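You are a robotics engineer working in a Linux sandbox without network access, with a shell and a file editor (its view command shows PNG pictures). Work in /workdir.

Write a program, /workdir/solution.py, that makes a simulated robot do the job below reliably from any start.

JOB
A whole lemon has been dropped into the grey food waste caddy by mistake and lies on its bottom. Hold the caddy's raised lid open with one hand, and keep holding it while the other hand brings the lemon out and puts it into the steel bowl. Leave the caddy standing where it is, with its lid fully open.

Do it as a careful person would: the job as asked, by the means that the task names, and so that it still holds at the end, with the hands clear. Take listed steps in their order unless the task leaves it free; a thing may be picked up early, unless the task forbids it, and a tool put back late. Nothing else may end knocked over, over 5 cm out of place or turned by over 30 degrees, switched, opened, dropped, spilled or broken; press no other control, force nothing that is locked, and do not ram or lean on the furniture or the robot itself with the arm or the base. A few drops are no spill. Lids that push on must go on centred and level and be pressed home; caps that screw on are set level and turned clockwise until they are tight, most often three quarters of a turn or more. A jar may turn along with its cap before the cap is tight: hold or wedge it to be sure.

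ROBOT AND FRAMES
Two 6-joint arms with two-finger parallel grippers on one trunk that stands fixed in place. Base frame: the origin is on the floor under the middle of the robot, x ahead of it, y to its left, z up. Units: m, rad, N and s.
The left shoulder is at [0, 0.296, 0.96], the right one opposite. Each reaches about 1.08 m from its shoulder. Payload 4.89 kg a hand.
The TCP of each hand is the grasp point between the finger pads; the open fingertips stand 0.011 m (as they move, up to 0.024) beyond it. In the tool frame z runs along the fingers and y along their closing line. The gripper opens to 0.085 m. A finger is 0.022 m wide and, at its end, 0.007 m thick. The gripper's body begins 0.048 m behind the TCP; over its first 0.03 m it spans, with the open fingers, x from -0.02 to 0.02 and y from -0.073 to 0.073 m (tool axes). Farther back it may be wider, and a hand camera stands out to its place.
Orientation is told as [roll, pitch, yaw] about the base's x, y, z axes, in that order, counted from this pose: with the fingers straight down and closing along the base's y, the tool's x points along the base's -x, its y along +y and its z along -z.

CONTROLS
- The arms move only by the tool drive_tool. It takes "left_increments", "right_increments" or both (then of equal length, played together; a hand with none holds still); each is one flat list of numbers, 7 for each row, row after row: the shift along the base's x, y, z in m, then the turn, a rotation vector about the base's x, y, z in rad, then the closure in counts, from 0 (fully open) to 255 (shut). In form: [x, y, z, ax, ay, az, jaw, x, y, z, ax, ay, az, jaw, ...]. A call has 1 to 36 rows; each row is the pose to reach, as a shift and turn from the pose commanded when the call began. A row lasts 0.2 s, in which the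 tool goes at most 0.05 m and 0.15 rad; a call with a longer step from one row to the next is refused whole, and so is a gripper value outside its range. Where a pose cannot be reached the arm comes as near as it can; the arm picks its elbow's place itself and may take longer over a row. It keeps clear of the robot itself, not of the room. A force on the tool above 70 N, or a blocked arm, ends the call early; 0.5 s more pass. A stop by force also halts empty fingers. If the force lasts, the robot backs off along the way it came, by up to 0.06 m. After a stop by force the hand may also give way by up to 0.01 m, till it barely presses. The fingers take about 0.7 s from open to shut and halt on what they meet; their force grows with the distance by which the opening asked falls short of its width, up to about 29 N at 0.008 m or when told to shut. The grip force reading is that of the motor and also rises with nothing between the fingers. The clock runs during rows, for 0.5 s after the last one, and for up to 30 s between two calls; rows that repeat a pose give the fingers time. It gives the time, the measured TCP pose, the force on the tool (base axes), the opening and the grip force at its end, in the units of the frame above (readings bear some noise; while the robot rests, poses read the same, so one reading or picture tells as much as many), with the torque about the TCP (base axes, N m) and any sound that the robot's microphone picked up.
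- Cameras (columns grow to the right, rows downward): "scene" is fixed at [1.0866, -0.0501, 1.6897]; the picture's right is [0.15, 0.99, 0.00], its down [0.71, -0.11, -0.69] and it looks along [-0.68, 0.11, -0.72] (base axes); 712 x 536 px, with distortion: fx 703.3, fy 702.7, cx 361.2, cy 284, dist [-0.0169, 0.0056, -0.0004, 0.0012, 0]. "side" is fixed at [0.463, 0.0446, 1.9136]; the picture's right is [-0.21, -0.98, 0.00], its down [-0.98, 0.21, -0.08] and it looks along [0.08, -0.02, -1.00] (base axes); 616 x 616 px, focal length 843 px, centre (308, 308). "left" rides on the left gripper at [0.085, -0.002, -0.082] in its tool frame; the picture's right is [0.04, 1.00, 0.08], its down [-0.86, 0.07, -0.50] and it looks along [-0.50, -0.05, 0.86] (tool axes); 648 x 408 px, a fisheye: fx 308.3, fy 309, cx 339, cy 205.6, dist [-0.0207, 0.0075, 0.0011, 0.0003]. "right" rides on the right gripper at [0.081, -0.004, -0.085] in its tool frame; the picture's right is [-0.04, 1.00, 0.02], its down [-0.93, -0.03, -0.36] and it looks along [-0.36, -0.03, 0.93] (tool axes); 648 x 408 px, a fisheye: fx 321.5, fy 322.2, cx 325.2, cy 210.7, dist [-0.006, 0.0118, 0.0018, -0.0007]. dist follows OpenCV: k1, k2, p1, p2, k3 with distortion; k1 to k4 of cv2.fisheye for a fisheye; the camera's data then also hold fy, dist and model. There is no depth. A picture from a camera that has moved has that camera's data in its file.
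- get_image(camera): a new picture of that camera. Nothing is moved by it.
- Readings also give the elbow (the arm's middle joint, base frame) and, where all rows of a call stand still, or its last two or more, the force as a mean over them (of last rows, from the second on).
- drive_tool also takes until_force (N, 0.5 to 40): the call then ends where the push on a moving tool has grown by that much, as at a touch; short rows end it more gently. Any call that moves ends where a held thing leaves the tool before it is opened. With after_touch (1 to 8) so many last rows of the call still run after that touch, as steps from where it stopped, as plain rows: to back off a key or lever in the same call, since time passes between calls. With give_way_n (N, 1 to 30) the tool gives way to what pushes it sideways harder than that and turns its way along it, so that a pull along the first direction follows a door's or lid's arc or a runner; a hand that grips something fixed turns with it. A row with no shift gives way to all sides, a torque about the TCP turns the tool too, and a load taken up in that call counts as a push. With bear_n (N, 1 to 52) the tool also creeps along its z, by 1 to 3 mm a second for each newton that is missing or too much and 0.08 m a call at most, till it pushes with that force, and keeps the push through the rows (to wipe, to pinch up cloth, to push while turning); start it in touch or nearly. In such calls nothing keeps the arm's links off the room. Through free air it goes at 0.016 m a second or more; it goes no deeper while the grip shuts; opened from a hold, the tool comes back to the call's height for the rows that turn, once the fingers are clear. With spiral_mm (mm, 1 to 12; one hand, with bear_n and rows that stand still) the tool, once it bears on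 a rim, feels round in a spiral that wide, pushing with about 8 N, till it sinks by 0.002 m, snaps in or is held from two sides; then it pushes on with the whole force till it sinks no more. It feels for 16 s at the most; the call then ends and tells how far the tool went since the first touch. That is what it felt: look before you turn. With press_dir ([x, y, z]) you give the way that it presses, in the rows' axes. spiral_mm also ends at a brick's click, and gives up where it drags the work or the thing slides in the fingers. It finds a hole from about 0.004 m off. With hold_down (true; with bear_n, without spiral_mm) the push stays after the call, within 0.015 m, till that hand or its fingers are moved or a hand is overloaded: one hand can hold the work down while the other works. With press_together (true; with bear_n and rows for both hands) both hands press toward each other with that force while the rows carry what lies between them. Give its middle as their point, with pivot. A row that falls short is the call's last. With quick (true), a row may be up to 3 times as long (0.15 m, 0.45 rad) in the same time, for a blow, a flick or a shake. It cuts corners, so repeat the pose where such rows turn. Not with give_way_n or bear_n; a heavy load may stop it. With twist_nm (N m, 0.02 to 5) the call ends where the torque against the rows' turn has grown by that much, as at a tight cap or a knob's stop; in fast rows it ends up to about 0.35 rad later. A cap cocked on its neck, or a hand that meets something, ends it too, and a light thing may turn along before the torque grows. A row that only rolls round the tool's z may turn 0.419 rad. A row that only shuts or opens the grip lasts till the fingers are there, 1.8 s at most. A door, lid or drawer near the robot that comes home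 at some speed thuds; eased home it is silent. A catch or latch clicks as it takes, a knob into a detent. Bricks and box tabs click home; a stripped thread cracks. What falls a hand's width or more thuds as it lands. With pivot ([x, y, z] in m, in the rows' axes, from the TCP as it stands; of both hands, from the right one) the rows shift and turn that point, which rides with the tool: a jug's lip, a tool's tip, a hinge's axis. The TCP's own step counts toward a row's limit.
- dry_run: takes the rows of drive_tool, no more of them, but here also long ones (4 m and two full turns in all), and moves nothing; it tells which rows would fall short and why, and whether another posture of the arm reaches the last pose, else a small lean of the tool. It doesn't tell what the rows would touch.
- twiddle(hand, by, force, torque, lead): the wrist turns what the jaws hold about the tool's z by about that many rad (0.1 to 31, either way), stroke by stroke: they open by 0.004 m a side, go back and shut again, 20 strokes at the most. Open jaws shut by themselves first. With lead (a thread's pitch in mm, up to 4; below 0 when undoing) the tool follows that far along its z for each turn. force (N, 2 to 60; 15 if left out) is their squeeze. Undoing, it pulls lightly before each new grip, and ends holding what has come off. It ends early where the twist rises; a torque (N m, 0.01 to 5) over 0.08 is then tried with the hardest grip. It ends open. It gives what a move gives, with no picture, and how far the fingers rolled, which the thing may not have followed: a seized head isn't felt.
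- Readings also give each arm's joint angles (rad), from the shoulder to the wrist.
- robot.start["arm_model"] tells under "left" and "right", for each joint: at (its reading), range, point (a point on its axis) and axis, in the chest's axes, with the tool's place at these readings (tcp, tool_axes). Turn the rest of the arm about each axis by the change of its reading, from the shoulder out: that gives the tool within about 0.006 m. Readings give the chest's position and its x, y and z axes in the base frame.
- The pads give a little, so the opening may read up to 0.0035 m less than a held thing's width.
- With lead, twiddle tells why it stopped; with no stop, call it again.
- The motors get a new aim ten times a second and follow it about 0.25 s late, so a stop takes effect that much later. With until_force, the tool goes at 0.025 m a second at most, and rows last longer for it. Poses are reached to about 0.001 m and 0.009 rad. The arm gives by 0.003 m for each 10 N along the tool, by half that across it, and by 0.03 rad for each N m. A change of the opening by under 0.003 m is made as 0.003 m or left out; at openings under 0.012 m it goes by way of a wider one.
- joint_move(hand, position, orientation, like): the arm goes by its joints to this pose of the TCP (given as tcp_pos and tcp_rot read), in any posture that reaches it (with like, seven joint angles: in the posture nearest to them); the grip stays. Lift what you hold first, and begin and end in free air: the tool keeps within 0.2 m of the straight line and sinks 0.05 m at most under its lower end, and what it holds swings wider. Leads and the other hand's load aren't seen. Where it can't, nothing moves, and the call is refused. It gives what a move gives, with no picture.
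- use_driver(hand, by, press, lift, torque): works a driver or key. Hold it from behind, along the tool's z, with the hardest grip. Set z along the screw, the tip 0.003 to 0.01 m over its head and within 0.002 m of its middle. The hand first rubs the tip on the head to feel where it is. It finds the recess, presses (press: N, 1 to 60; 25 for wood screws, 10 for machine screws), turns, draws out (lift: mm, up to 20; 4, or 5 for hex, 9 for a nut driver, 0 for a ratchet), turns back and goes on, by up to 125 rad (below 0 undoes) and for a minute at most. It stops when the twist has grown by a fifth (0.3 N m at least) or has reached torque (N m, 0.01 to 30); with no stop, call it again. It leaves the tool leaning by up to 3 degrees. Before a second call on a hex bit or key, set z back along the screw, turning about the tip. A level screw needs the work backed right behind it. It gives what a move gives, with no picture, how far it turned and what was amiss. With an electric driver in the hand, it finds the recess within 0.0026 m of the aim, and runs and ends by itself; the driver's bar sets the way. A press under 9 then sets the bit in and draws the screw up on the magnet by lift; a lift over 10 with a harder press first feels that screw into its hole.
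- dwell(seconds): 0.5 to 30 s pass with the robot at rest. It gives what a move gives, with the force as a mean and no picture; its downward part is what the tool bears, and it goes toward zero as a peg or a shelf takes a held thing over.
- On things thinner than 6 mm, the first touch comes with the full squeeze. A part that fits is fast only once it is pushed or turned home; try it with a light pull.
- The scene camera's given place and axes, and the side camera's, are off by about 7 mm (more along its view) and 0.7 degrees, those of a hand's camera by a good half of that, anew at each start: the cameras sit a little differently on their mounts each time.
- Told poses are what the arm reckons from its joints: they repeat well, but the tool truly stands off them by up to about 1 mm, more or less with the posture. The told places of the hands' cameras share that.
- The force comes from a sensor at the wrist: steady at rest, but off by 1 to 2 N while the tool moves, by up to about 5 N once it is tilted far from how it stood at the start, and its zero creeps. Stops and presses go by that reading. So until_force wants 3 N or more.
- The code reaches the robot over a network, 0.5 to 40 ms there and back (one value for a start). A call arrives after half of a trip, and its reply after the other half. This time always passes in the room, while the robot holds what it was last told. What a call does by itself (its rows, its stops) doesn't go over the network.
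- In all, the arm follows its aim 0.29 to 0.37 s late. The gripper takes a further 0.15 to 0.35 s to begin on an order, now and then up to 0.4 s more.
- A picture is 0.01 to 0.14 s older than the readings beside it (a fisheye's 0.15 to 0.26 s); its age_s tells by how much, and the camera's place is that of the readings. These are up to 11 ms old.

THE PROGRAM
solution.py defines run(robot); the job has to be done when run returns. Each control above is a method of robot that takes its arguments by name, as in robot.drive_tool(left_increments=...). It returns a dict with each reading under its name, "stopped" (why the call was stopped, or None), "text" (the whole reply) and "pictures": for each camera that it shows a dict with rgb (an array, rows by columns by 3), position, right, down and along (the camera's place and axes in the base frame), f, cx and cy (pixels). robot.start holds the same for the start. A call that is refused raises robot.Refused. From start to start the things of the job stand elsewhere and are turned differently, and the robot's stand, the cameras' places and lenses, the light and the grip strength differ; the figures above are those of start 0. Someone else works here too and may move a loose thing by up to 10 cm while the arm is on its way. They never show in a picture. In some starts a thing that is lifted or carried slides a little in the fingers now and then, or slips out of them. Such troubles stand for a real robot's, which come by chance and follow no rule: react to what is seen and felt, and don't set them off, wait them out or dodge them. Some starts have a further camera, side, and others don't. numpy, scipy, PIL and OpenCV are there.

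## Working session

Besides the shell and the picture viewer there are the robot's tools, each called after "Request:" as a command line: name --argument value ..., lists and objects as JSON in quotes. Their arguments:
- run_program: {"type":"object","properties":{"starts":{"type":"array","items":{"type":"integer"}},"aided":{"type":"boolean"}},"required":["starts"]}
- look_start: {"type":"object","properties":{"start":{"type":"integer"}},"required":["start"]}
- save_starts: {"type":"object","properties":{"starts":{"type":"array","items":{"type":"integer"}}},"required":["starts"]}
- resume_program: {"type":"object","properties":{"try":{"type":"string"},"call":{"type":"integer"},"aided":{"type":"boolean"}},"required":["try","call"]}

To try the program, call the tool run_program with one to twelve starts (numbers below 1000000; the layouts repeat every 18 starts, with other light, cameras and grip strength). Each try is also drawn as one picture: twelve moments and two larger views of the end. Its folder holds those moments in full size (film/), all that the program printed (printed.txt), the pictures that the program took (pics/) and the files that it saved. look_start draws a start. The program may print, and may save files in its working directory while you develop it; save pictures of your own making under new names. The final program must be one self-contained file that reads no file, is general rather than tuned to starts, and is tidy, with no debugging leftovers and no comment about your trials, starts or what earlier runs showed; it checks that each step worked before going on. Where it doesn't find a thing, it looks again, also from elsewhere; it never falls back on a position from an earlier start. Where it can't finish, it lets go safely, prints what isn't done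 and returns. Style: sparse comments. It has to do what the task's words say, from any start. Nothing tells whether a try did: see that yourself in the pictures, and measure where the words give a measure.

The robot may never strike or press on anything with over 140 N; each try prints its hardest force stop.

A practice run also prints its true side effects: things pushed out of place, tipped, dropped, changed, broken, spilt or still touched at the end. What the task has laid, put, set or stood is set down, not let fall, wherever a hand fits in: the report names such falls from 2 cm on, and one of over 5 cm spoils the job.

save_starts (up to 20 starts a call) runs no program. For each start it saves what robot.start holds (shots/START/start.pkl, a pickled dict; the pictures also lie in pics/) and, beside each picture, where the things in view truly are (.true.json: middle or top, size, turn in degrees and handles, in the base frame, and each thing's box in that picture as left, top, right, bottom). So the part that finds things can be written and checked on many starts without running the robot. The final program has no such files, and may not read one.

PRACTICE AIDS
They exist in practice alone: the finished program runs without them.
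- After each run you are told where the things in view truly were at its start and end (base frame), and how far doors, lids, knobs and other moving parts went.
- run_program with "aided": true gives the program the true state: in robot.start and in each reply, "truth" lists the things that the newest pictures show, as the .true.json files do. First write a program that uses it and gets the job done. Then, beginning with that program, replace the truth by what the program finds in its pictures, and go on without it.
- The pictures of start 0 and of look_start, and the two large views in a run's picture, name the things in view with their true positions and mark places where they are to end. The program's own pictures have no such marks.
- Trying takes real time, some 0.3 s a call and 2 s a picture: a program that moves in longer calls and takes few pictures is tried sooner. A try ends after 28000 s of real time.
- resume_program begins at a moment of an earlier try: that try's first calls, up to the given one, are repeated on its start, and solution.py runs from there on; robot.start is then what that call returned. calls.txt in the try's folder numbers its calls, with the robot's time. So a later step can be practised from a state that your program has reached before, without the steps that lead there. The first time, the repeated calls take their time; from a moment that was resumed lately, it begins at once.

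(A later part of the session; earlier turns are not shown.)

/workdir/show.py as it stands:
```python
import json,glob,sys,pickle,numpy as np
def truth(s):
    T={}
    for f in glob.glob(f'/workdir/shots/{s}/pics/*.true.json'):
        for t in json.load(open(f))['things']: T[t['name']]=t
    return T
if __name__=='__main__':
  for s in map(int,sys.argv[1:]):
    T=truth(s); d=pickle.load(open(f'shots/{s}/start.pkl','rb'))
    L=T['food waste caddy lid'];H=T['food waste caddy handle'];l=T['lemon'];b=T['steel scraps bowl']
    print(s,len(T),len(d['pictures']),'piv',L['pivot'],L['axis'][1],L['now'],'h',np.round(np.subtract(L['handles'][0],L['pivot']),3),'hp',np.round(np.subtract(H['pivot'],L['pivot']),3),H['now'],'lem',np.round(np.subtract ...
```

View /tmp/m_right.jpg

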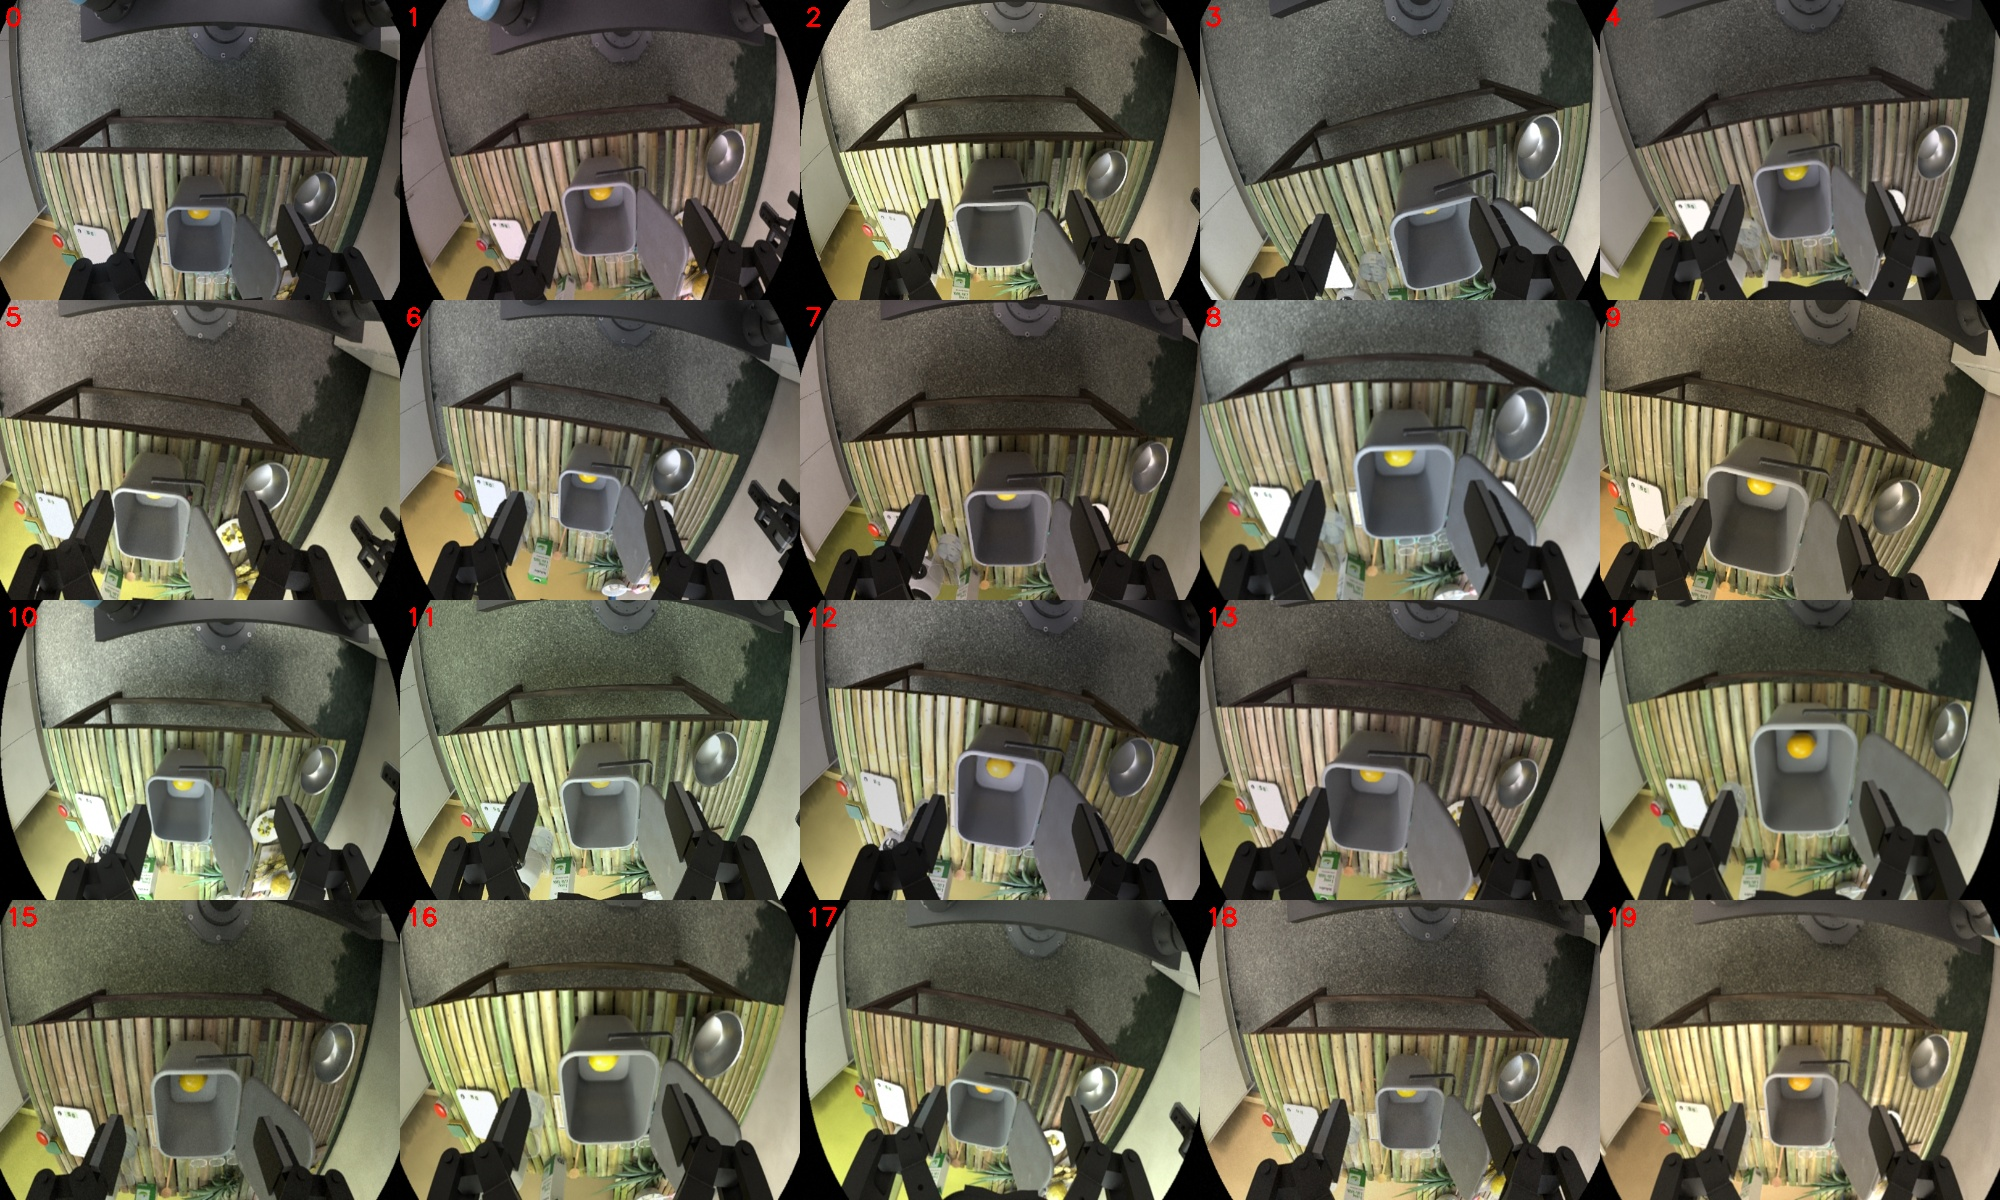

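```bash
cd /workdir; python3 - <<'E'
from show import *
print([ (n,t) for n,t in truth(1).items() if n not in truth(0)])
from scipy.spatial.transform import Rotation as Ro
R0=np.diag([-1.,1,-1])
for s in range(20):
    d=pickle.load(open(f'shots/{s}/start.pkl','rb'))
    o=[]
    for h in ['left','right']:
        R=Ro.from_euler('xyz',d[h+'_tcp_rot']).as_matrix()@R0
        p=d['pictures'][h]
        o+= [np.round(R.T@(p['position']-d[h+'_tcp_pos']),3),np.round(R.T@p['along'],2),p['f']]
    print(s,*o,np.round(d['left_tcp_pos'],2),np.round(d['right_tcp_pos'],2))
E
cat > solution.py <<'E'
import numpy as np, pickle
from scipy.spatial.transform import Rotation as Ro
R0=np.diag([-1.,1,-1])
def rot(r=0,p=0,y=0): return Ro.from_euler('xyz',[r,p,y],degrees=True).as_matrix()@R0
def run(robot):
    st=[robot.start]; shots=[]
    def pose(h): return np.array(st[0][h+'_tcp_pos']),Ro.from_euler('xyz',st[0][h+'_tcp_rot']).as_matrix()@R0
    def go(h,p,R,jaw=0):
        p0,Ra=pose(h); d=np.array(p)-p0; w=Ro.from_matrix(R@Ra.T).as_rotvec()
        n=int(max(np.linalg.norm(d)/.04,np.linalg.norm(w)/.13))+1
        rows=[[*(d*k/n),*(w*k/n),jaw] for k in range(1,n+1)]; rows+=rows[-1:]*2
        st[0]=robot.drive_tool(**{h+'_increments':[float(x) for r in rows for x in r]})
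        print(h,np.round(p,3),st[0][h+'_tcp_pos'],st[0]['stopped'],list(st[0]['pictures']))
    def snap(*cams):
        for c in cams:
            r=robot.get_image(camera=c); shots.append((c,r['pictures'][c],{k:v for k,v in st[0].items() if k!='pictures'}))
        print(r['text'])
    T={t['name']:t for t in robot.start['truth']}
    print(T)
    c=np.array(T['lemon']['centre']); hd=np.array(T['food waste caddy lid']['handles'][0])
    go('left',[.38,.12,1.3],rot(0,-65,-90))
    go('right',[.38,-.1,1.17],rot()); snap('left')
    go('right',[.38,-.1,1.17],rot(0,0,-90)); snap('left','scene','side')
    print(st[0]['text'])
    go('left',[.38,.2,1.35],rot())
    go('right',c+[-.1,0,.33],rot()); snap('right')
    go('right',c+[0.03,0,.3],rot()); snap('right')
    go('right',c+[0,-.03,.3],rot(0,0,-90)); snap('right','scene','side')
    go('right',c+[0,-.05,.3],rot(0,0,0))
    go('right',c+[0,-.05,.3],rot(0,-20,90)); snap('right')
    go('right',c+[-.25,-.05,.3],rot(0,0,0))
    go('right',c+[-.22,0,.2],rot(0,-45,0)); snap('right')
    go('right',[.36,-.3,1.3],rot())
    go('left',hd+[-.22,0,0],rot(0,-45,0)); snap('left')
    go('left',hd+[-.12,0.03,0.13],rot(0,0,0)); snap('left')
    go('left',hd+[0,0.02,0.06],rot(-18,0,0)); snap('left','scene','side')
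    pickle.dump((shots,robot.start),open('shots.pkl','wb'))
E
```

```text
[('food waste caddy', {'name': 'food waste caddy', 'centre': [0.595, -0.179, 0.94], 'size': [0.209, 0.183, 0.182], 'yaw': 1.0, 'tilt': 0, 'foot_top_z': [0.849, 1.031], 'box': [77, 168, 220, 300]})]
0 [ 0.085 -0.002 -0.083] [-0.5  -0.05  0.86] 308.3 [ 0.08  -0.004 -0.086] [-0.36 -0.03  0.93] 321.5 [0.37 0.12 1.28] [ 0.36 -0.14  1.31]
1 [ 0.084  0.003 -0.082] [-0.41 -0.06  0.91] 289.3 [ 0.078 -0.002 -0.08 ] [-0.36 -0.05  0.93] 286.1 [0.45 0.15 1.23] [ 0.36 -0.14  1.3 ]
2 [ 0.083 -0.005 -0.079] [-0.38  0.05  0.92] 297.1 [ 0.079 -0.003 -0.08 ] [-0.49  0.01  0.87] 303.9 [0.42 0.22 1.25] [ 0.36 -0.13  1.28]
3 [ 0.076  0.005 -0.079] [-0.44 -0.01  0.9 ] 314.2 [ 0.077  0.003 -0.081] [-0.38 -0.06  0.92] 309.6 [0.34 0.18 1.3 ] [ 0.43 -0.19  1.26]
4 [ 0.077 -0.002 -0.081] [-0.37  0.03  0.93] 299.3 [ 0.077 -0.001 -0.085] [-0.49 -0.02  0.87] 311.8 [0.32 0.21 1.31] [ 0.38 -0.06  1.3 ]
5 [ 0.087  0.004 -0.084] [-0.47 -0.07  0.88] 309.0 [ 0.077  0.004 -0.083] [-0.44  0.05  0.9 ] 301.9 [0.45 0.16 1.24] [ 0.36 -0.16  1.29]
6 [ 0.084 -0.003 -0.086] [-0.44  0.07  0.9 ] 295.8 [ 0.084  0.005 -0.084] [-0.46  0.04  0.89] 289.6 [0.38 0.1  1.26] [ 0.33 -0.2   1.34]
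7 [ 0.083  0.    -0.081] [-0.42  0.07  0.9 ] 324.6 [ 0.075  0.001 -0.081] [-0.45 -0.01  0.89] 316.5 [0.4  0.25 1.3 ] [ 0.36 -0.14  1.31]
8 [ 0.077 -0.006 -0.08 ] [-0.36  0.02  0.93] 293.9 [ 0.078 -0.001 -0.081] [-0.5   0.06  0.86] 316.9 [0.45 0.16 1.24] [ 0.44 -0.18  1.21]
9 [ 0.086  0.002 -0.086] [-0.42  0.07  0.9 ] 303.1 [ 0.076 -0.001 -0.082] [-0.39  0.06  0.92] 314.4 [0.44 0.18 1.25] [ 0.44 -0.18  1.25]
10 [ 0.076 -0.004 -0.082] [-0.36 -0.02  0.93] 326.6 [ 0.081 -0.003 -0.081] [-0.41 -0.04  0.91] 289.9 [0.37 0.12 1.26] [ 0.35 -0.17  1.31]
11 [ 0.077  0.004 -0.084] [-0.35 -0.05  0.93] 296.0 [ 0.078  0.001 -0.083] [-0.44  0.02  0.9 ] 303.0 [0.43 0.19 1.26] [ 0.36 -0.15  1.28]
12 [ 0.079 -0.002 -0.081] [-0.38 -0.01  0.92] 294.2 [ 0.085 -0.006 -0.084] [-0.43 -0.    0.9 ] 321.7 [0.38 0.07 1.24] [ 0.41 -0.24  1.29]
13 [ 0.083 -0.004 -0.079] [-0.42 -0.03  0.91] 307.5 [ 0.076 -0.005 -0.08 ] [-0.45  0.06  0.89] 312.3 [0.35 0.16 1.28] [ 0.35 -0.17  1.28]
14 [ 0.083 -0.001 -0.082] [-0.44  0.02  0.9 ] 316.6 [ 0.077  0.002 -0.084] [-0.45 -0.04  0.89] 294.5 [0.36 0.14 1.31] [ 0.44 -0.18  1.24]
15 [ 0.082  0.001 -0.084] [-0.36 -0.05  0.93] 295.9 [ 0.084 -0.004 -0.083] [-0.36  0.05  0.93] 309.2 [0.42 0.21 1.28] [ 0.43 -0.19  1.26]
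16 [ 0.079 -0.005 -0.082] [-0.44 -0.01  0.9 ] 312.8 [ 0.081 -0.001 -0.079] [-0.49  0.02  0.87] 314.7 [0.36 0.14 1.28] [ 0.43 -0.19  1.23]
17 [ 0.084 -0.001 -0.085] [-0.41  0.01  0.91] 329.9 [ 0.078 -0.002 -0.08 ] [-0.43 -0.01  0.9 ] 279.4 [0.38 0.09 1.26] [ 0.35 -0.18  1.29]
18 [ 0.081  0.003 -0.082] [-0.47  0.07  0.88] 263.4 [ 0.082 -0.003 -0.079] [-0.42 -0.    0.91] 305.5 [0.37 0.12 1.29] [ 0.35 -0.16  1.3 ]
19 [ 0.076  0.001 -0.079] [-0.44 -0.04  0.9 ] 290.0 [ 0.083 -0.003 -0.082] [-0.42  0.01  0.91] 324.1 [0.35 0.17 1.28] [ 0.35 -0.17  1.34]
```

Request:
run_program --starts '[0]' --aided true

```text
start 0: the program ran to its end; ended at 46 s after 31 calls; force stops 0; side effects: none; picture: runs/002_start0/film.png
truly, at the start (base frame, m): food waste caddy lid middle [0.645, -0.046, 1.098], turned to 108.0 degrees (shut 0.0, open 108.0); lemon middle [0.64, -0.167, 0.871], turned -92.0 degrees; steel scraps bowl middle [0.616, 0.217, 0.875], turned 7.0 degrees; food waste caddy handle middle [0.644, -0.08, 0.982], turned to -94.0 degrees (shut -94.0, open 94.0)
truly, at the end (base frame, m): food waste caddy lid middle [0.645, -0.046, 1.098], turned to 108.0 degrees (shut 0.0, open 108.0); lemon middle [0.64, -0.167, 0.871], turned -92.0 degrees; steel scraps bowl middle [0.616, 0.217, 0.875], turned 7.0 degrees; food waste caddy handle middle [0.644, -0.08, 0.982], turned to -94.0 degrees (shut -94.0, open 94.0); food waste caddy middle [0.64, -0.167, 0.926], turned -2.0 degrees; ice lolly mould middle [0.832, -0.039, 0.887], turned -92.0 degrees; ice lolly mould middle [0.83, -0.099, 0.887], turned -92.0 degrees; ice lolly mould middle [0.878, -0.041, 0.887], turned -92.0 degrees; ice lolly mould middle [0.827, -0.159, 0.887],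 turned -92.0 degrees; ice lolly mould middle [0.876, -0.101, 0.887], turned -92.0 degrees; pineapple chunk middle [0.799, 0.146, 0.858], turned -75.0 degrees; pineapple chunk middle [0.814, 0.123, 0.855], turned -27.0 degrees; lolly mould stand middle [0.853, -0.1, 0.862], turned -92.0 degrees
truly, parts that move: food waste caddy lid turns from 0 (shut) to 108 (open) degrees: 108 at the start, 108 to 108 on the way, 108 at the end; food waste caddy handle turns from -94 (shut) to 94 (open) degrees: -94 at the start, -94 to -94 on the way, -94 at the end
', 'axis': [-1.0, 0.04, 0.0], 'pivot': [0.644, -0.079, 1.015], 'now': 108.0, 'shut_open': [0.0, 108.0]}, 'lemon': {'name': 'lemon', 'centre': [0.64, -0.167, 0.871], 'size': [0.084, 0.058, 0.057], 'yaw': -92.0, 'tilt': 0, 'foot_top_z': [0.843, 0.9]}, 'steel scraps bowl': {'name': 'steel scraps bowl', 'centre': [0.616, 0.217, 0.875], 'size': [0.178, 0.174, 0.072], 'yaw': 7.0, 'tilt': 0, 'foot_top_z': [0.839, 0.911]}, 'food waste caddy handle': {'name': 'food waste caddy handle', 'centre': [0.644, -0.08, 0.982], 'handles': [[0.645, -0.049, 0.979]], 'moves': 'turns', 'axis': [1.0, -0.04, 0.0], 'pivot': [0.64, -0.167, 0.988], 'now': -94.0, 'shut_open': [-94.0, 94.0]}}
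left [0.38 0.12 1.3 ] [0.38, 0.1202, 1.3007] None []
right [ 0.38 -0.1   1.17] [0.3803, -0.0997, 1.1702] None []
taken
right [ 0.38 -0.1   1.17] [0.3805, -0.1003, 1.1693] None []
taken
time_s: 9.6
left_tcp_pos: [0.3799, 0.1202, 1.3007]
left_tcp_rot: [0.007, -1.138, -1.578]
left_wrist_force: [2.5, 0.9, 2.1]
left_mean force: [2.44, 0.95, 2.07]
left_wrist_torque: [0.2, 0.29, -0.23]
left_opening: 0.0852
left_gripper_force: 0.0
left_joint angles: [-0.173, -0.424, 0.0, 1.765, 0.988, 0.463, -1.965]
left_elbow: [-0.1109, 0.383, 1.3471]
right_tcp_pos: [0.3805, -0.1003, 1.1693]
right_tcp_rot: [0.0, 0.0, -1.572]
right_wrist_force: [0.1, -0.9, 0.4]
right_mean force: [0.3, -0.77, 0.42]
right_wrist_torque: [0.13, 0.0, 0.0]
right_opening: 0.0852
right_gripper_force: 0.2
right_joint angles: [0.483, -0.138, 0.0, 1.632, 1.494, 1.571, 2.056]
right_elbow: [0.005, -0.441, 1.3809]
right joints allow a turn about the tool's z of: [0.873, -5.061]
chest position: [0.0001, 0.0001, 0.9598]
chest axes: [[1.0, 0.0, 0.0], [0.0, 1.0, 0.0], [0.0, 0.0, 1.0]]
left [0.38 0.2  1.35] [0.3798, 0.1996, 1.3491] None []
right [ 0.54  -0.167  1.201] [0.5396, -0.1669, 1.2011] None []
taken
right [ 0.67  -0.167  1.171] [0.67, -0.1669, 1.1712] None []
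taken
right [ 0.64  -0.197  1.171] [0.6401, -0.1971, 1.171] None []
taken
right [ 0.64  -0.217  1.171] [0.6399, -0.2172, 1.171] None []
right [ 0.64  -0.217  1.171] [0.6395, -0.2169, 1.1707] None []
taken
right [ 0.39  -0.217  1.171] [0.3907, -0.2173, 1.1712] None []
right [ 0.42  -0.167  1.071] [0.4195, -0.1664, 1.0708] None []
taken
right [ 0.36 -0.3   1.3 ] [0.3602, -0.3, 1.3002] None []
left [ 0.426 -0.019  1.187] [0.4258, -0.0186, 1.1873] None []
taken
left [0.526 0.011 1.317] [0.5266, 0.0107, 1.3167] None []
taken
left [6.460e-01 1.000e-03 1.247e+00] [0.6462, 0.001, 1.2471] None []
taken
```

```bash
cd /workdir; ls runs/002_start0 runs/002_start0/pics | grep -v json | tr '\n' ' '; python3 - <<'E'
import pickle,cv2,numpy as np
sh,st=pickle.load(open('runs/002_start0/shots.pkl','rb'))
ims=[cv2.resize(p['rgb'][...,::-1],(648,408)) for c,p,r in sh]
for i,m in enumerate(ims): cv2.putText(m,str(i),(5,25),0,0.8,(0,0,255),2)
ims+= [ims[0]*0]*(15-len(ims))
cv2.imwrite('/tmp/a.jpg',np.vstack([np.hstack(ims[r*3:r*3+3]) for r in range(5)]))
E
```

```text
runs/002_start0: calls.txt film film.png pics printed.txt shots.pkl solution.py  runs/002_start0/pics: 000_left.png 000_right.png 000_scene.png 000_side.png 004_left.png 006_left.png 007_scene.png 008_side.png 012_right.png 014_right.png 017_right.png 018_scene.png 019_side.png 023_right.png 027_right.png 030_left.png 033_left.png 035_left.png 036_scene.png 037_side.png 
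```

View /tmp/a.jpg

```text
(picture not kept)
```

```bash
cd /workdir; cat > dev.py <<'E'
import pickle,cv2,numpy as np
from scipy.spatial.transform import Rotation as Ro
R0=np.diag([-1.,1,-1])
def project(p,P):
    P=np.asarray(P,float); q=(P-p['position'])@np.array([p['right'],p['down'],p['along']]).T
    x,y,z=q[...,0],q[...,1],q[...,2]; k=p.get('dist')
    if p.get('model')=='fisheye':
        r=np.hypot(x,y)+1e-12; t=np.arctan2(r,z); t2=t*t
        d=t*(1+t2*(k[0]+t2*(k[1]+t2*(k[2]+t2*k[3]))))/r; u,v=x*d,y*d
    else:
        u,v=x/z,y/z
        if k is not None:
            r2=u*u+v*v; g=1+r2*(k[0]+r2*(k[1]+r2*k[4]))
            u,v=u*g+2*k[2]*u*v+k[3]*(r2+2*u*u),v*g+k[2]*(r2+2*v*v)+2*k[3]*u*v
    return np.stack([p['f']*u+p['cx'],p.get('fy',p['f'])*v+p['cy']],-1)
def rect(p,o,a,b,ra,rb,res=.0005,gamma=.6,grid=.02):
    A=np.arange(ra[0],ra[1],res);B=np.arange(rb[0],rb[1],res)
    P=np.array(o)+A[None,:,None]*np.array(a)+B[:,None,None]*np.array(b)
    uv=project(p,P).astype(np.float32)
    im=cv2.remap(p['rgb'][...,::-1].copy(),uv[...,0],uv[...,1],cv2.INTER_CUBIC)
    im=(255*(im/255.)**gamma).astype(np.uint8); o2=im.copy()
    for g in np.arange(-.5,.5,grid):
        i=int(round((g-ra[0])/res));j=int(round((g-rb[0])/res))
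        cv2.line(o2,(i,0),(i,9999),(0,0,255),1);cv2.line(o2,(0,j),(9999,j),(0,0,255),1)
    im=cv2.addWeighted(im,.75,o2,.25,0)
    for g in np.arange(-.5,.5,grid):
        i=int(round((g-ra[0])/res));j=int(round((g-rb[0])/res))
        cv2.putText(im,str(round(g*1000)),(i-8,10),0,.35,(0,255,255));cv2.putText(im,str(round(g*1000)),(0,j+3),0,.35,(0,255,255))
    return im
def tile(ims,n):
    h=max(i.shape[0] for i in ims);w=max(i.shape[1] for i in ims)
    ims=[cv2.copyMakeBorder(i,0,h-i.shape[0],0,w-i.shape[1],0) for i in ims]
    ims+=[ims[0]*0]*(-len(ims)%n)
    return np.vstack([np.hstack(ims[r:r+n]) for r in range(0,len(ims),n)])
E
python3 - <<'E'
from dev import *
sh,st=pickle.load(open('runs/002_start0/shots.pkl','rb'))
a=rect(sh[0][1],sh[0][2]['right_tcp_pos'],[-1,0,0],[0,0,-1],(-.13,.15),(-.25,.03),gamma=.45)
b=rect(sh[1][1],sh[1][2]['right_tcp_pos'],[-1,0,0],[0,0,-1],(-.14,.14),(-.25,.03),gamma=.45)
y=np.radians(-2.4);ex=[np.cos(y),np.sin(y),0];ey=np.array([-np.sin(y),np.cos(y),0])
c=rect(sh[5][1],[.64,-.167,1.014],ey,ex,(-.14,.14),(-.14,.14))
d=rect(sh[5][1],[.64,-.167,.843],ey,ex,(-.14,.14),(-.14,.14))
up=ey*np.sin(np.radians(18))+[0,0,np.cos(np.radians(18))]
e=rect(sh[9][1],[.644,-.079,1.015],ex,up,(-.14,.14),(-.04,.24))
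f=rect(sh[11][1],np.array([.644,-.079,1.015])-.09*np.array(ex),ey,[0,0,-1],(-.14,.14),(-.22,.06))
cv2.imwrite('/tmp/a.jpg',tile([a,b,c,d,e,f],3))
E
```

```text
(no output)
```

View /tmp/a.jpg

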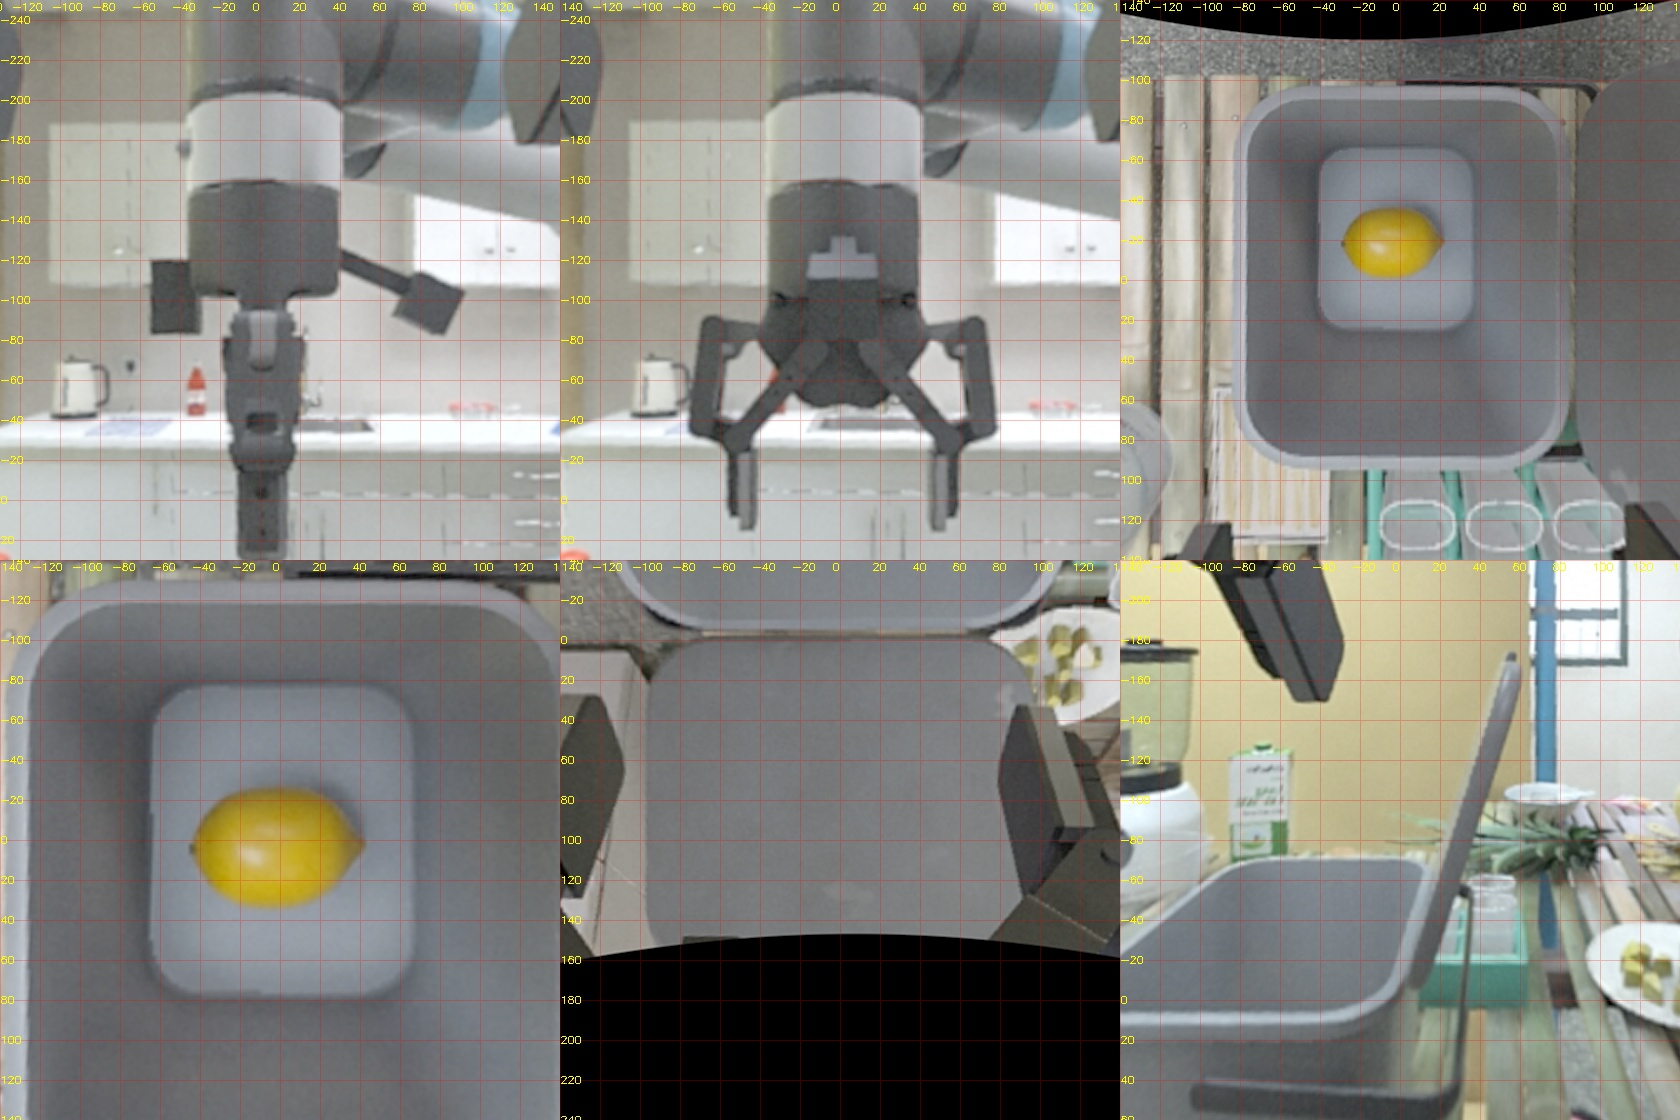

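```bash
cd /workdir; cat > /tmp/g.py <<'E'
import numpy as np, itertools
from scipy.spatial.transform import Rotation as Ro
from scipy.optimize import differential_evolution as de
R0=np.diag([-1.,1,-1])
def box(x,y,z): return np.array(list(itertools.product(x,y,z)))
def pts(cx):
    al=np.array([-.42,0,.91]);up=np.array([.91,0,.42])
    cam=np.array([cx,0,-.082])+box([-.014,.014],[-.015,.015],[-.026,-.002])@np.array([up,[0,1,0],al])
    a=np.arange(24)*np.pi/12
    body=np.array([[.039*np.cos(t),.039*np.sin(t),z] for t in a for z in np.arange(-.1,-.22,-.01)])
    return np.vstack([cam,box([-.057],[-.018,.018],[-.084,-.12]),box([-.015,.015],[-.073,.073],[-.032,-.09]),box([-.011,.011],[-.052,.052],[.011]),body])
def clr(P,s):
    h=np.clip(P[:,2]/(.171*s),0,1)
    a=(.078+.0115*h)*s;b=(.0655+.012*h)*s;r=(.022+.01*h)*s
    qx=abs(P[:,0])-a+r;qy=abs(P[:,1])-b+r
    d=-(np.hypot(np.maximum(qx,0),np.maximum(qy,0))+np.minimum(np.maximum(qx,qy),0)-r)
    ab=P[:,2]-.171*s
    return np.where(ab>0,np.hypot(np.maximum(d,0),ab),d).min()
for s in (1,1.08,1.16):
 for cx in (.076,.086):
  G=pts(cx)
  for ph in (0,15,25,30,35,40,45):
    def f(v):
        R=Ro.from_euler('z',-90+ph,degrees=True).as_matrix()@R0@Ro.from_euler('yx',v[:2],degrees=True).as_matrix()
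        return -clr((G+[v[2],0,0])@R.T+[0,0,.030],s)
    r=de(f,[(-30,30),(-12,12),(-.002,.002)],seed=0,maxiter=30,tol=1e-3,polish=False)
    print(s,cx,ph,round(-r.fun*1000,1),np.round(r.x,3),'upright',round(-f([0,0,0])*1000,1))
E
python3 /tmp/g.py
```

```text
1 0.076 0 -3.3 [1.1749e+01 6.0000e-02 2.0000e-03] upright -25.1
1 0.076 15 -4.9 [ 1.134e+01 -8.480e-01  2.000e-03] upright -25.5
1 0.076 25 -2.9 [1.1504e+01 2.4200e-01 2.0000e-03] upright -22.1
1 0.076 30 -1.0 [1.1731e+01 7.9900e-01 2.0000e-03] upright -19.2
1 0.076 35 1.5 [1.1321e+01 1.7200e-01 2.0000e-03] upright -15.6
1 0.076 40 4.2 [1.3561e+01 3.2650e+00 2.0000e-03] upright -11.4
1 0.076 45 4.2 [1.3582e+01 5.3000e+00 2.0000e-03] upright -6.6
1 0.086 0 -7.7 [ 1.4086e+01 -1.3000e-02  2.0000e-03] upright -35.1
1 0.086 15 -9.2 [1.3966e+01 3.2800e-01 2.0000e-03] upright -35.2
1 0.086 25 -7.0 [ 1.3549e+01 -3.4200e-01  2.0000e-03] upright -31.1
1 0.086 30 -4.9 [1.3885e+01 4.9100e-01 2.0000e-03] upright -27.9
1 0.086 35 -2.2 [ 1.3301e+01 -3.0800e-01  2.0000e-03] upright -23.8
1 0.086 40 1.0 [1.432e+01 1.196e+00 2.000e-03] upright -19.1
1 0.086 45 1.3 [1.6271e+01 5.4240e+00 2.0000e-03] upright -14.6
1.08 0.076 0 2.0 [1.175e+01 4.100e-02 2.000e-03] upright -19.8
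1.08 0.076 15 0.4 [ 1.134e+01 -8.480e-01  2.000e-03] upright -20.3
1.08 0.076 25 2.4 [ 1.1387e+01 -1.9000e-02  2.0000e-03] upright -16.8
1.08 0.076 30 4.2 [1.1424e+01 2.0600e-01 2.0000e-03] upright -14.0
1.08 0.076 35 6.7 [1.1698e+01 7.3400e-01 2.0000e-03] upright -10.4
1.08 0.076 40 9.4 [1.3783e+01 3.5570e+00 2.0000e-03] upright -6.1
1.08 0.076 45 9.5 [1.4018e+01 5.7250e+00 2.0000e-03] upright -1.2
1.08 0.086 0 -2.5 [1.4083e+01 2.0000e-03 2.0000e-03] upright -29.8
1.08 0.086 15 -3.9 [1.4085e+01 8.4000e-01 2.0000e-03] upright -30.0
1.08 0.086 25 -1.7 [1.4025e+01 7.2500e-01 2.0000e-03] upright -25.9
1.08 0.086 30 0.4 [1.3814e+01 3.6800e-01 2.0000e-03] upright -22.6
1.08 0.086 35 3.0 [ 1.3222e+01 -4.2700e-01  2.0000e-03] upright -18.6
1.08 0.086 40 6.3 [1.4222e+01 1.0780e+00 2.0000e-03] upright -13.8
1.08 0.086 45 6.6 [1.6726e+01 5.8420e+00 2.0000e-03] upright -8.7
1.16 0.076 0 7.2 [ 1.1767e+01 -4.7000e-02  2.0000e-03] upright -14.6
1.16 0.076 15 5.6 [1.162e+01 2.410e-01 2.000e-03] upright -15.1
1.16 0.076 25 7.6 [1.1777e+01 8.2400e-01 2.0000e-03] upright -11.6
1.16 0.076 30 9.5 [1.1329e+01 4.7000e-02 2.0000e-03] upright -8.7
1.16 0.076 35 11.9 [1.1172e+01 3.6000e-02 2.0000e-03] upright -5.2
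1.16 0.076 40 14.7 [1.4398e+01 4.2320e+00 2.0000e-03] upright -0.9
1.16 0.076 45 14.7 [1.464e+01 6.327e+00 2.000e-03] upright 4.0
1.16 0.086 0 2.8 [1.408e+01 4.500e-02 2.000e-03] upright -24.6
1.16 0.086 15 1.3 [1.4085e+01 8.4000e-01 2.0000e-03] upright -24.7
1.16 0.086 25 3.5 [1.3731e+01 6.1000e-02 2.0000e-03] upright -20.6
1.16 0.086 30 5.6 [1.3651e+01 8.2000e-02 2.0000e-03] upright -17.4
1.16 0.086 35 8.3 [1.3735e+01 3.4200e-01 2.0000e-03] upright -13.3
1.16 0.086 40 11.5 [1.4233e+01 1.0760e+00 2.0000e-03] upright -8.6
1.16 0.086 45 11.8 [1.7206e+01 6.3190e+00 2.0000e-03] upright -3.1
```

```bash
cd /workdir; cat > solution.py <<'E'
import numpy as np, pickle
from scipy.spatial.transform import Rotation as Ro
R0=np.diag([-1.,1,-1])
def rot(r=0,p=0,y=0): return Ro.from_euler('xyz',[r,p,y],degrees=True).as_matrix()@R0
def run(robot):
    st=[robot.start]; shots=[]
    def pose(h): return np.array(st[0][h+'_tcp_pos']),Ro.from_euler('xyz',st[0][h+'_tcp_rot']).as_matrix()@R0
    def go(h,p,R,jaw=0,step=.04,**kw):
        p0,Ra=pose(h); d=np.array(p)-p0; w=Ro.from_matrix(R@Ra.T).as_rotvec()
        n=int(max(np.linalg.norm(d)/step,np.linalg.norm(w)/.13))+1
        rows=[[*(d*k/n),*(w*k/n),jaw] for k in range(1,n+1)]; rows+=rows[-1:]*2
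        st[0]=robot.drive_tool(**{h+'_increments':[float(x) for r in rows for x in r]},**kw)
        print(h,np.round(p,3),st[0][h+'_tcp_pos'],st[0]['stopped'],st[0][h+'_wrist_force'],st[0][h+'_wrist_torque'],st[0][h+'_opening'])
    T={t['name']:t for t in robot.start['truth']}
    c=np.array(T['lemon']['centre']); c[2]=1.014
    go('right',c+[0,-.165,.1],rot(0,0,-92))
    go('right',c+[0,-.165,-.055],rot(0,0,-92))
    go('right',c+[0,-.165,-.115],rot(0,0,-92),step=.002,until_force=3)
    go('right',c+[0,-.165,-.055],rot(0,0,-92))
    go('right',c+[0,-.135,-.055],rot(0,0,-92))
    go('right',c+[0,-.135,-.135],rot(0,0,-92),step=.0025,until_force=3)
    go('right',c+[0,-.135,.08],rot(0,0,-92))
    go('right',c+[0,-.165,.08],rot(0,0,0))
    go('right',c+[0,-.129,.08],rot(0,0,88))
    go('right',c+[0,-.129,-.055],rot(0,0,88))
    go('right',c+[0,-.129,-.115],rot(0,0,88),step=.002,until_force=3)
    go('right',c+[0,-.129,.1],rot(0,0,88))
    for j in (30,60,90,150,200,230,255,0): go('right',c+[0,-.129,.1],rot(0,0,88),j)
E
```

```text
(no output)
```

Request:
run_program --starts '[0]' --aided true

```text
start 0: the program ran to its end; ended at 45 s after 20 calls; force stops 0; side effects: none; picture: runs/003_start0/film.png
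truly, at the start (base frame, m): food waste caddy lid middle [0.645, -0.046, 1.098], turned to 108.0 degrees (shut 0.0, open 108.0); lemon middle [0.64, -0.167, 0.871], turned -92.0 degrees; steel scraps bowl middle [0.616, 0.217, 0.875], turned 7.0 degrees; food waste caddy handle middle [0.644, -0.08, 0.982], turned to -94.0 degrees (shut -94.0, open 94.0)
truly, at the end (base frame, m): food waste caddy lid middle [0.645, -0.046, 1.098], turned to 108.0 degrees (shut 0.0, open 108.0); lemon middle [0.628, -0.174, 0.871], turned -87.0 degrees; steel scraps bowl middle [0.616, 0.217, 0.875], turned 7.0 degrees; food waste caddy middle [0.64, -0.167, 0.926], turned -2.0 degrees; food waste caddy handle middle [0.644, -0.08, 0.982], turned to -94.0 degrees (shut -94.0, open 94.0); measuring jug middle [0.815, -0.427, 0.912], turned -122.0 degrees; ice lolly mould middle [0.827, -0.159, 0.887], turned -92.0 degrees; lolly stick middle [0.828, -0.316, 0.843], turned -91.0 degrees; lolly stick middle [0.83, -0.287, 0.843], turned -91.0 degrees; lolly stick middle [0.829, -0.272, 0.843], turned -93.0 degrees; lolly stick middle [0.832, -0.302, 0.843], turned -93.0 degrees; small dish middle [0.831, -0.28, 0.844], turned -92.0 degrees; lolly stick middle [0.833, -0.257, 0.843], turned -92.0 degrees; lolly stick middle [0.832, -0.243, 0.843], turned -92.0 degrees; ice lolly mould middle [0.873, -0.161, 0.887], turned -92.0 degrees; ice lolly mould middle [0.83, -0.099, 0.887], turned -92.0 degrees
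truly, parts that move: food waste caddy lid turns from 0 (shut) to 108 (open) degrees: 108 at the start, 108 to 108 on the way, 108 at the end; food waste caddy handle turns from -94 (shut) to 94 (open) degrees: -94 at the start, -94 to -94 on the way, -94 at the end
6404, -0.3324, 1.1135] None [0.2, -0.5, -0.2] [0.06, 0.04, 0.0] 0.0852
right [ 0.64  -0.332  0.959] [0.6395, -0.3309, 0.9595] None [0.5, -0.4, 0.1] [0.05, 0.08, 0.0] 0.0852
right [ 0.64  -0.332  0.899] [0.6403, -0.3316, 0.9298] stopped in row 17 (right hand): the force on the tool changed by as much as was asked; the commanded pose now lies on the row's line, as far along as the tool got [0.3, -0.4, 1.2] [0.13, 0.04, 0.01] 0.0852
right [ 0.64  -0.332  0.959] [0.6398, -0.3324, 0.9594] None [0.9, -0.7, -0.5] [0.1, 0.12, 0.01] 0.0852
right [ 0.64  -0.302  0.959] [0.6405, -0.302, 0.9591] None [0.4, 0.2, 0.2] [-0.02, 0.04, 0.0] 0.0852
right [ 0.64  -0.302  0.879] [0.6397, -0.3015, 0.9055] stopped in row 24 (right hand): the force on the tool changed by as much as was asked; the commanded pose now lies on the row's line, as far along as the tool got [0.1, -0.4, 1.1] [0.1, 0.01, 0.02] 0.0852
right [ 0.64  -0.302  1.094] [0.6397, -0.3023, 1.0941] None [0.4, -0.3, -0.1] [0.05, 0.09, 0.0] 0.0852
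right [ 0.64  -0.332  1.094] [0.6402, -0.3324, 1.0937] None [-0.3, -0.3, 0.3] [0.03, -0.02, 0.01] 0.0852
right [ 0.64  -0.296  1.094] [0.6404, -0.2959, 1.0938] None [0.5, -1.1, 0.4] [0.16, 0.06, -0.01] 0.0852
right [ 0.64  -0.296  0.959] [0.6398, -0.2961, 0.9591] None [0.2, -0.5, 0.2] [0.07, 0.02, 0.02] 0.0852
right [ 0.64  -0.296  0.899] [0.6401, -0.2956, 0.9307] stopped in row 17 (right hand): the force on the tool changed by as much as was asked; the commanded pose now lies on the row's line, as far along as the tool got [-1.7, -1.0, 5.0] [0.34, -0.19, 0.11] 0.0852
right [ 0.64  -0.296  1.114] [0.6396, -0.2961, 1.1139] None [-0.2, -1.3, -0.6] [0.19, -0.02, -0.02] 0.0852
right [ 0.64  -0.296  1.114] [0.6405, -0.2961, 1.1138] None [-0.5, -1.0, -0.2] [0.15, -0.06, 0.0] 0.0753
right [ 0.64  -0.296  1.114] [0.6395, -0.296, 1.114] None [0.3, -0.9, -0.2] [0.13, 0.03, 0.0] 0.0651
right [ 0.64  -0.296  1.114] [0.6406, -0.2963, 1.1138] None [0.1, -0.9, 0.0] [0.13, 0.02, 0.0] 0.0552
right [ 0.64  -0.296  1.114] [0.6397, -0.2961, 1.114] None [0.2, -1.3, 0.1] [0.19, 0.05, 0.01] 0.0351
right [ 0.64  -0.296  1.114] [0.6397, -0.2961, 1.114] None [-0.1, -1.0, 0.1] [0.15, 0.0, 0.0] 0.0183
right [ 0.64  -0.296  1.114] [0.6405, -0.2951, 1.1143] None [-0.3, -0.8, -0.1] [0.11, -0.04, 0.0] 0.0084
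right [ 0.64  -0.296  1.114] [0.6398, -0.296, 1.1136] None [0.4, -0.3, 0.1] [0.04, 0.07, 0.01] 0.0
right [ 0.64  -0.296  1.114] [0.6398, -0.2962, 1.1144] None [0.1, -0.4, 0.2] [0.04, 0.01, 0.0] 0.0849
```

```bash
cd /workdir; cat > solution.py <<'E'
import numpy as np, pickle
from scipy.spatial.transform import Rotation as Ro
R0=np.diag([-1.,1,-1])
def rot(r=0,p=0,y=0): return Ro.from_euler('xyz',[r,p,y],degrees=True).as_matrix()@R0
def run(robot):
    st=[robot.start]; shots=[]
    def pose(h): return np.array(st[0][h+'_tcp_pos']),Ro.from_euler('xyz',st[0][h+'_tcp_rot']).as_matrix()@R0
    def go(h,p,R,jaw=0):
        p0,Ra=pose(h); d=np.array(p)-p0; w=Ro.from_matrix(R@Ra.T).as_rotvec()
        n=int(max(np.linalg.norm(d)/.04,np.linalg.norm(w)/.13))+1
        rows=[[*(d*k/n),*(w*k/n),jaw] for k in range(1,n+1)]; rows+=rows[-1:]*2
        st[0]=robot.drive_tool(**{h+'_increments':[float(x) for r in rows for x in r]})
        if st[0]['stopped']: print(h,np.round(p,3),st[0][h+'_tcp_pos'],st[0]['stopped'])
    def snap(*cams):
        for c in cams:
            r=robot.get_image(camera=c); shots.append((c,r['pictures'][c],{k:v for k,v in st[0].items() if k!='pictures'},r.get('truth')))
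    T={t['name']:t for t in robot.start['truth']}
    c=np.array(T['lemon']['centre']); hd=np.array(T['food waste caddy lid']['handles'][0]);b=np.array(T['steel scraps bowl']['centre'])
    c[2]=T['food waste caddy lid']['pivot'][2]
    go('left',[.38,.14,1.36],rot(0,-65,-90))
    go('right',[.38,-.1,1.2],rot()); snap('left')
    go('right',[.38,-.1,1.2],rot(0,0,-90)); snap('left')
    go('right',[.38,-.1,1.2],rot())
    go('right',[.38,-.1,1.2],rot(0,0,90)); snap('left')
    go('right',[.58,-.2,1.32],rot())
    go('left',[.58,.2,1.32],rot()); snap('left','right')
    go('left',b+[0,0,.22],rot())
    go('right',c+[0.03,-.01,.16],rot()); snap('left','right')
    go('right',c+[0,-.03,.16],rot(0,0,-90)); snap('right')
    go('right',c+[0,-.03,.16],rot(0,0,0))
    go('right',c+[0,-.01,.16],rot(0,0,70)); snap('right')
    go('right',c+[0,0,.03],rot(0,12,-38))
    go('left',hd+[0,0.02,0.06],rot(-18,0,0)); snap('left','right','scene')
    pickle.dump((shots,robot.start),open('shots.pkl','wb'))
E
```

```text
(no output)
```

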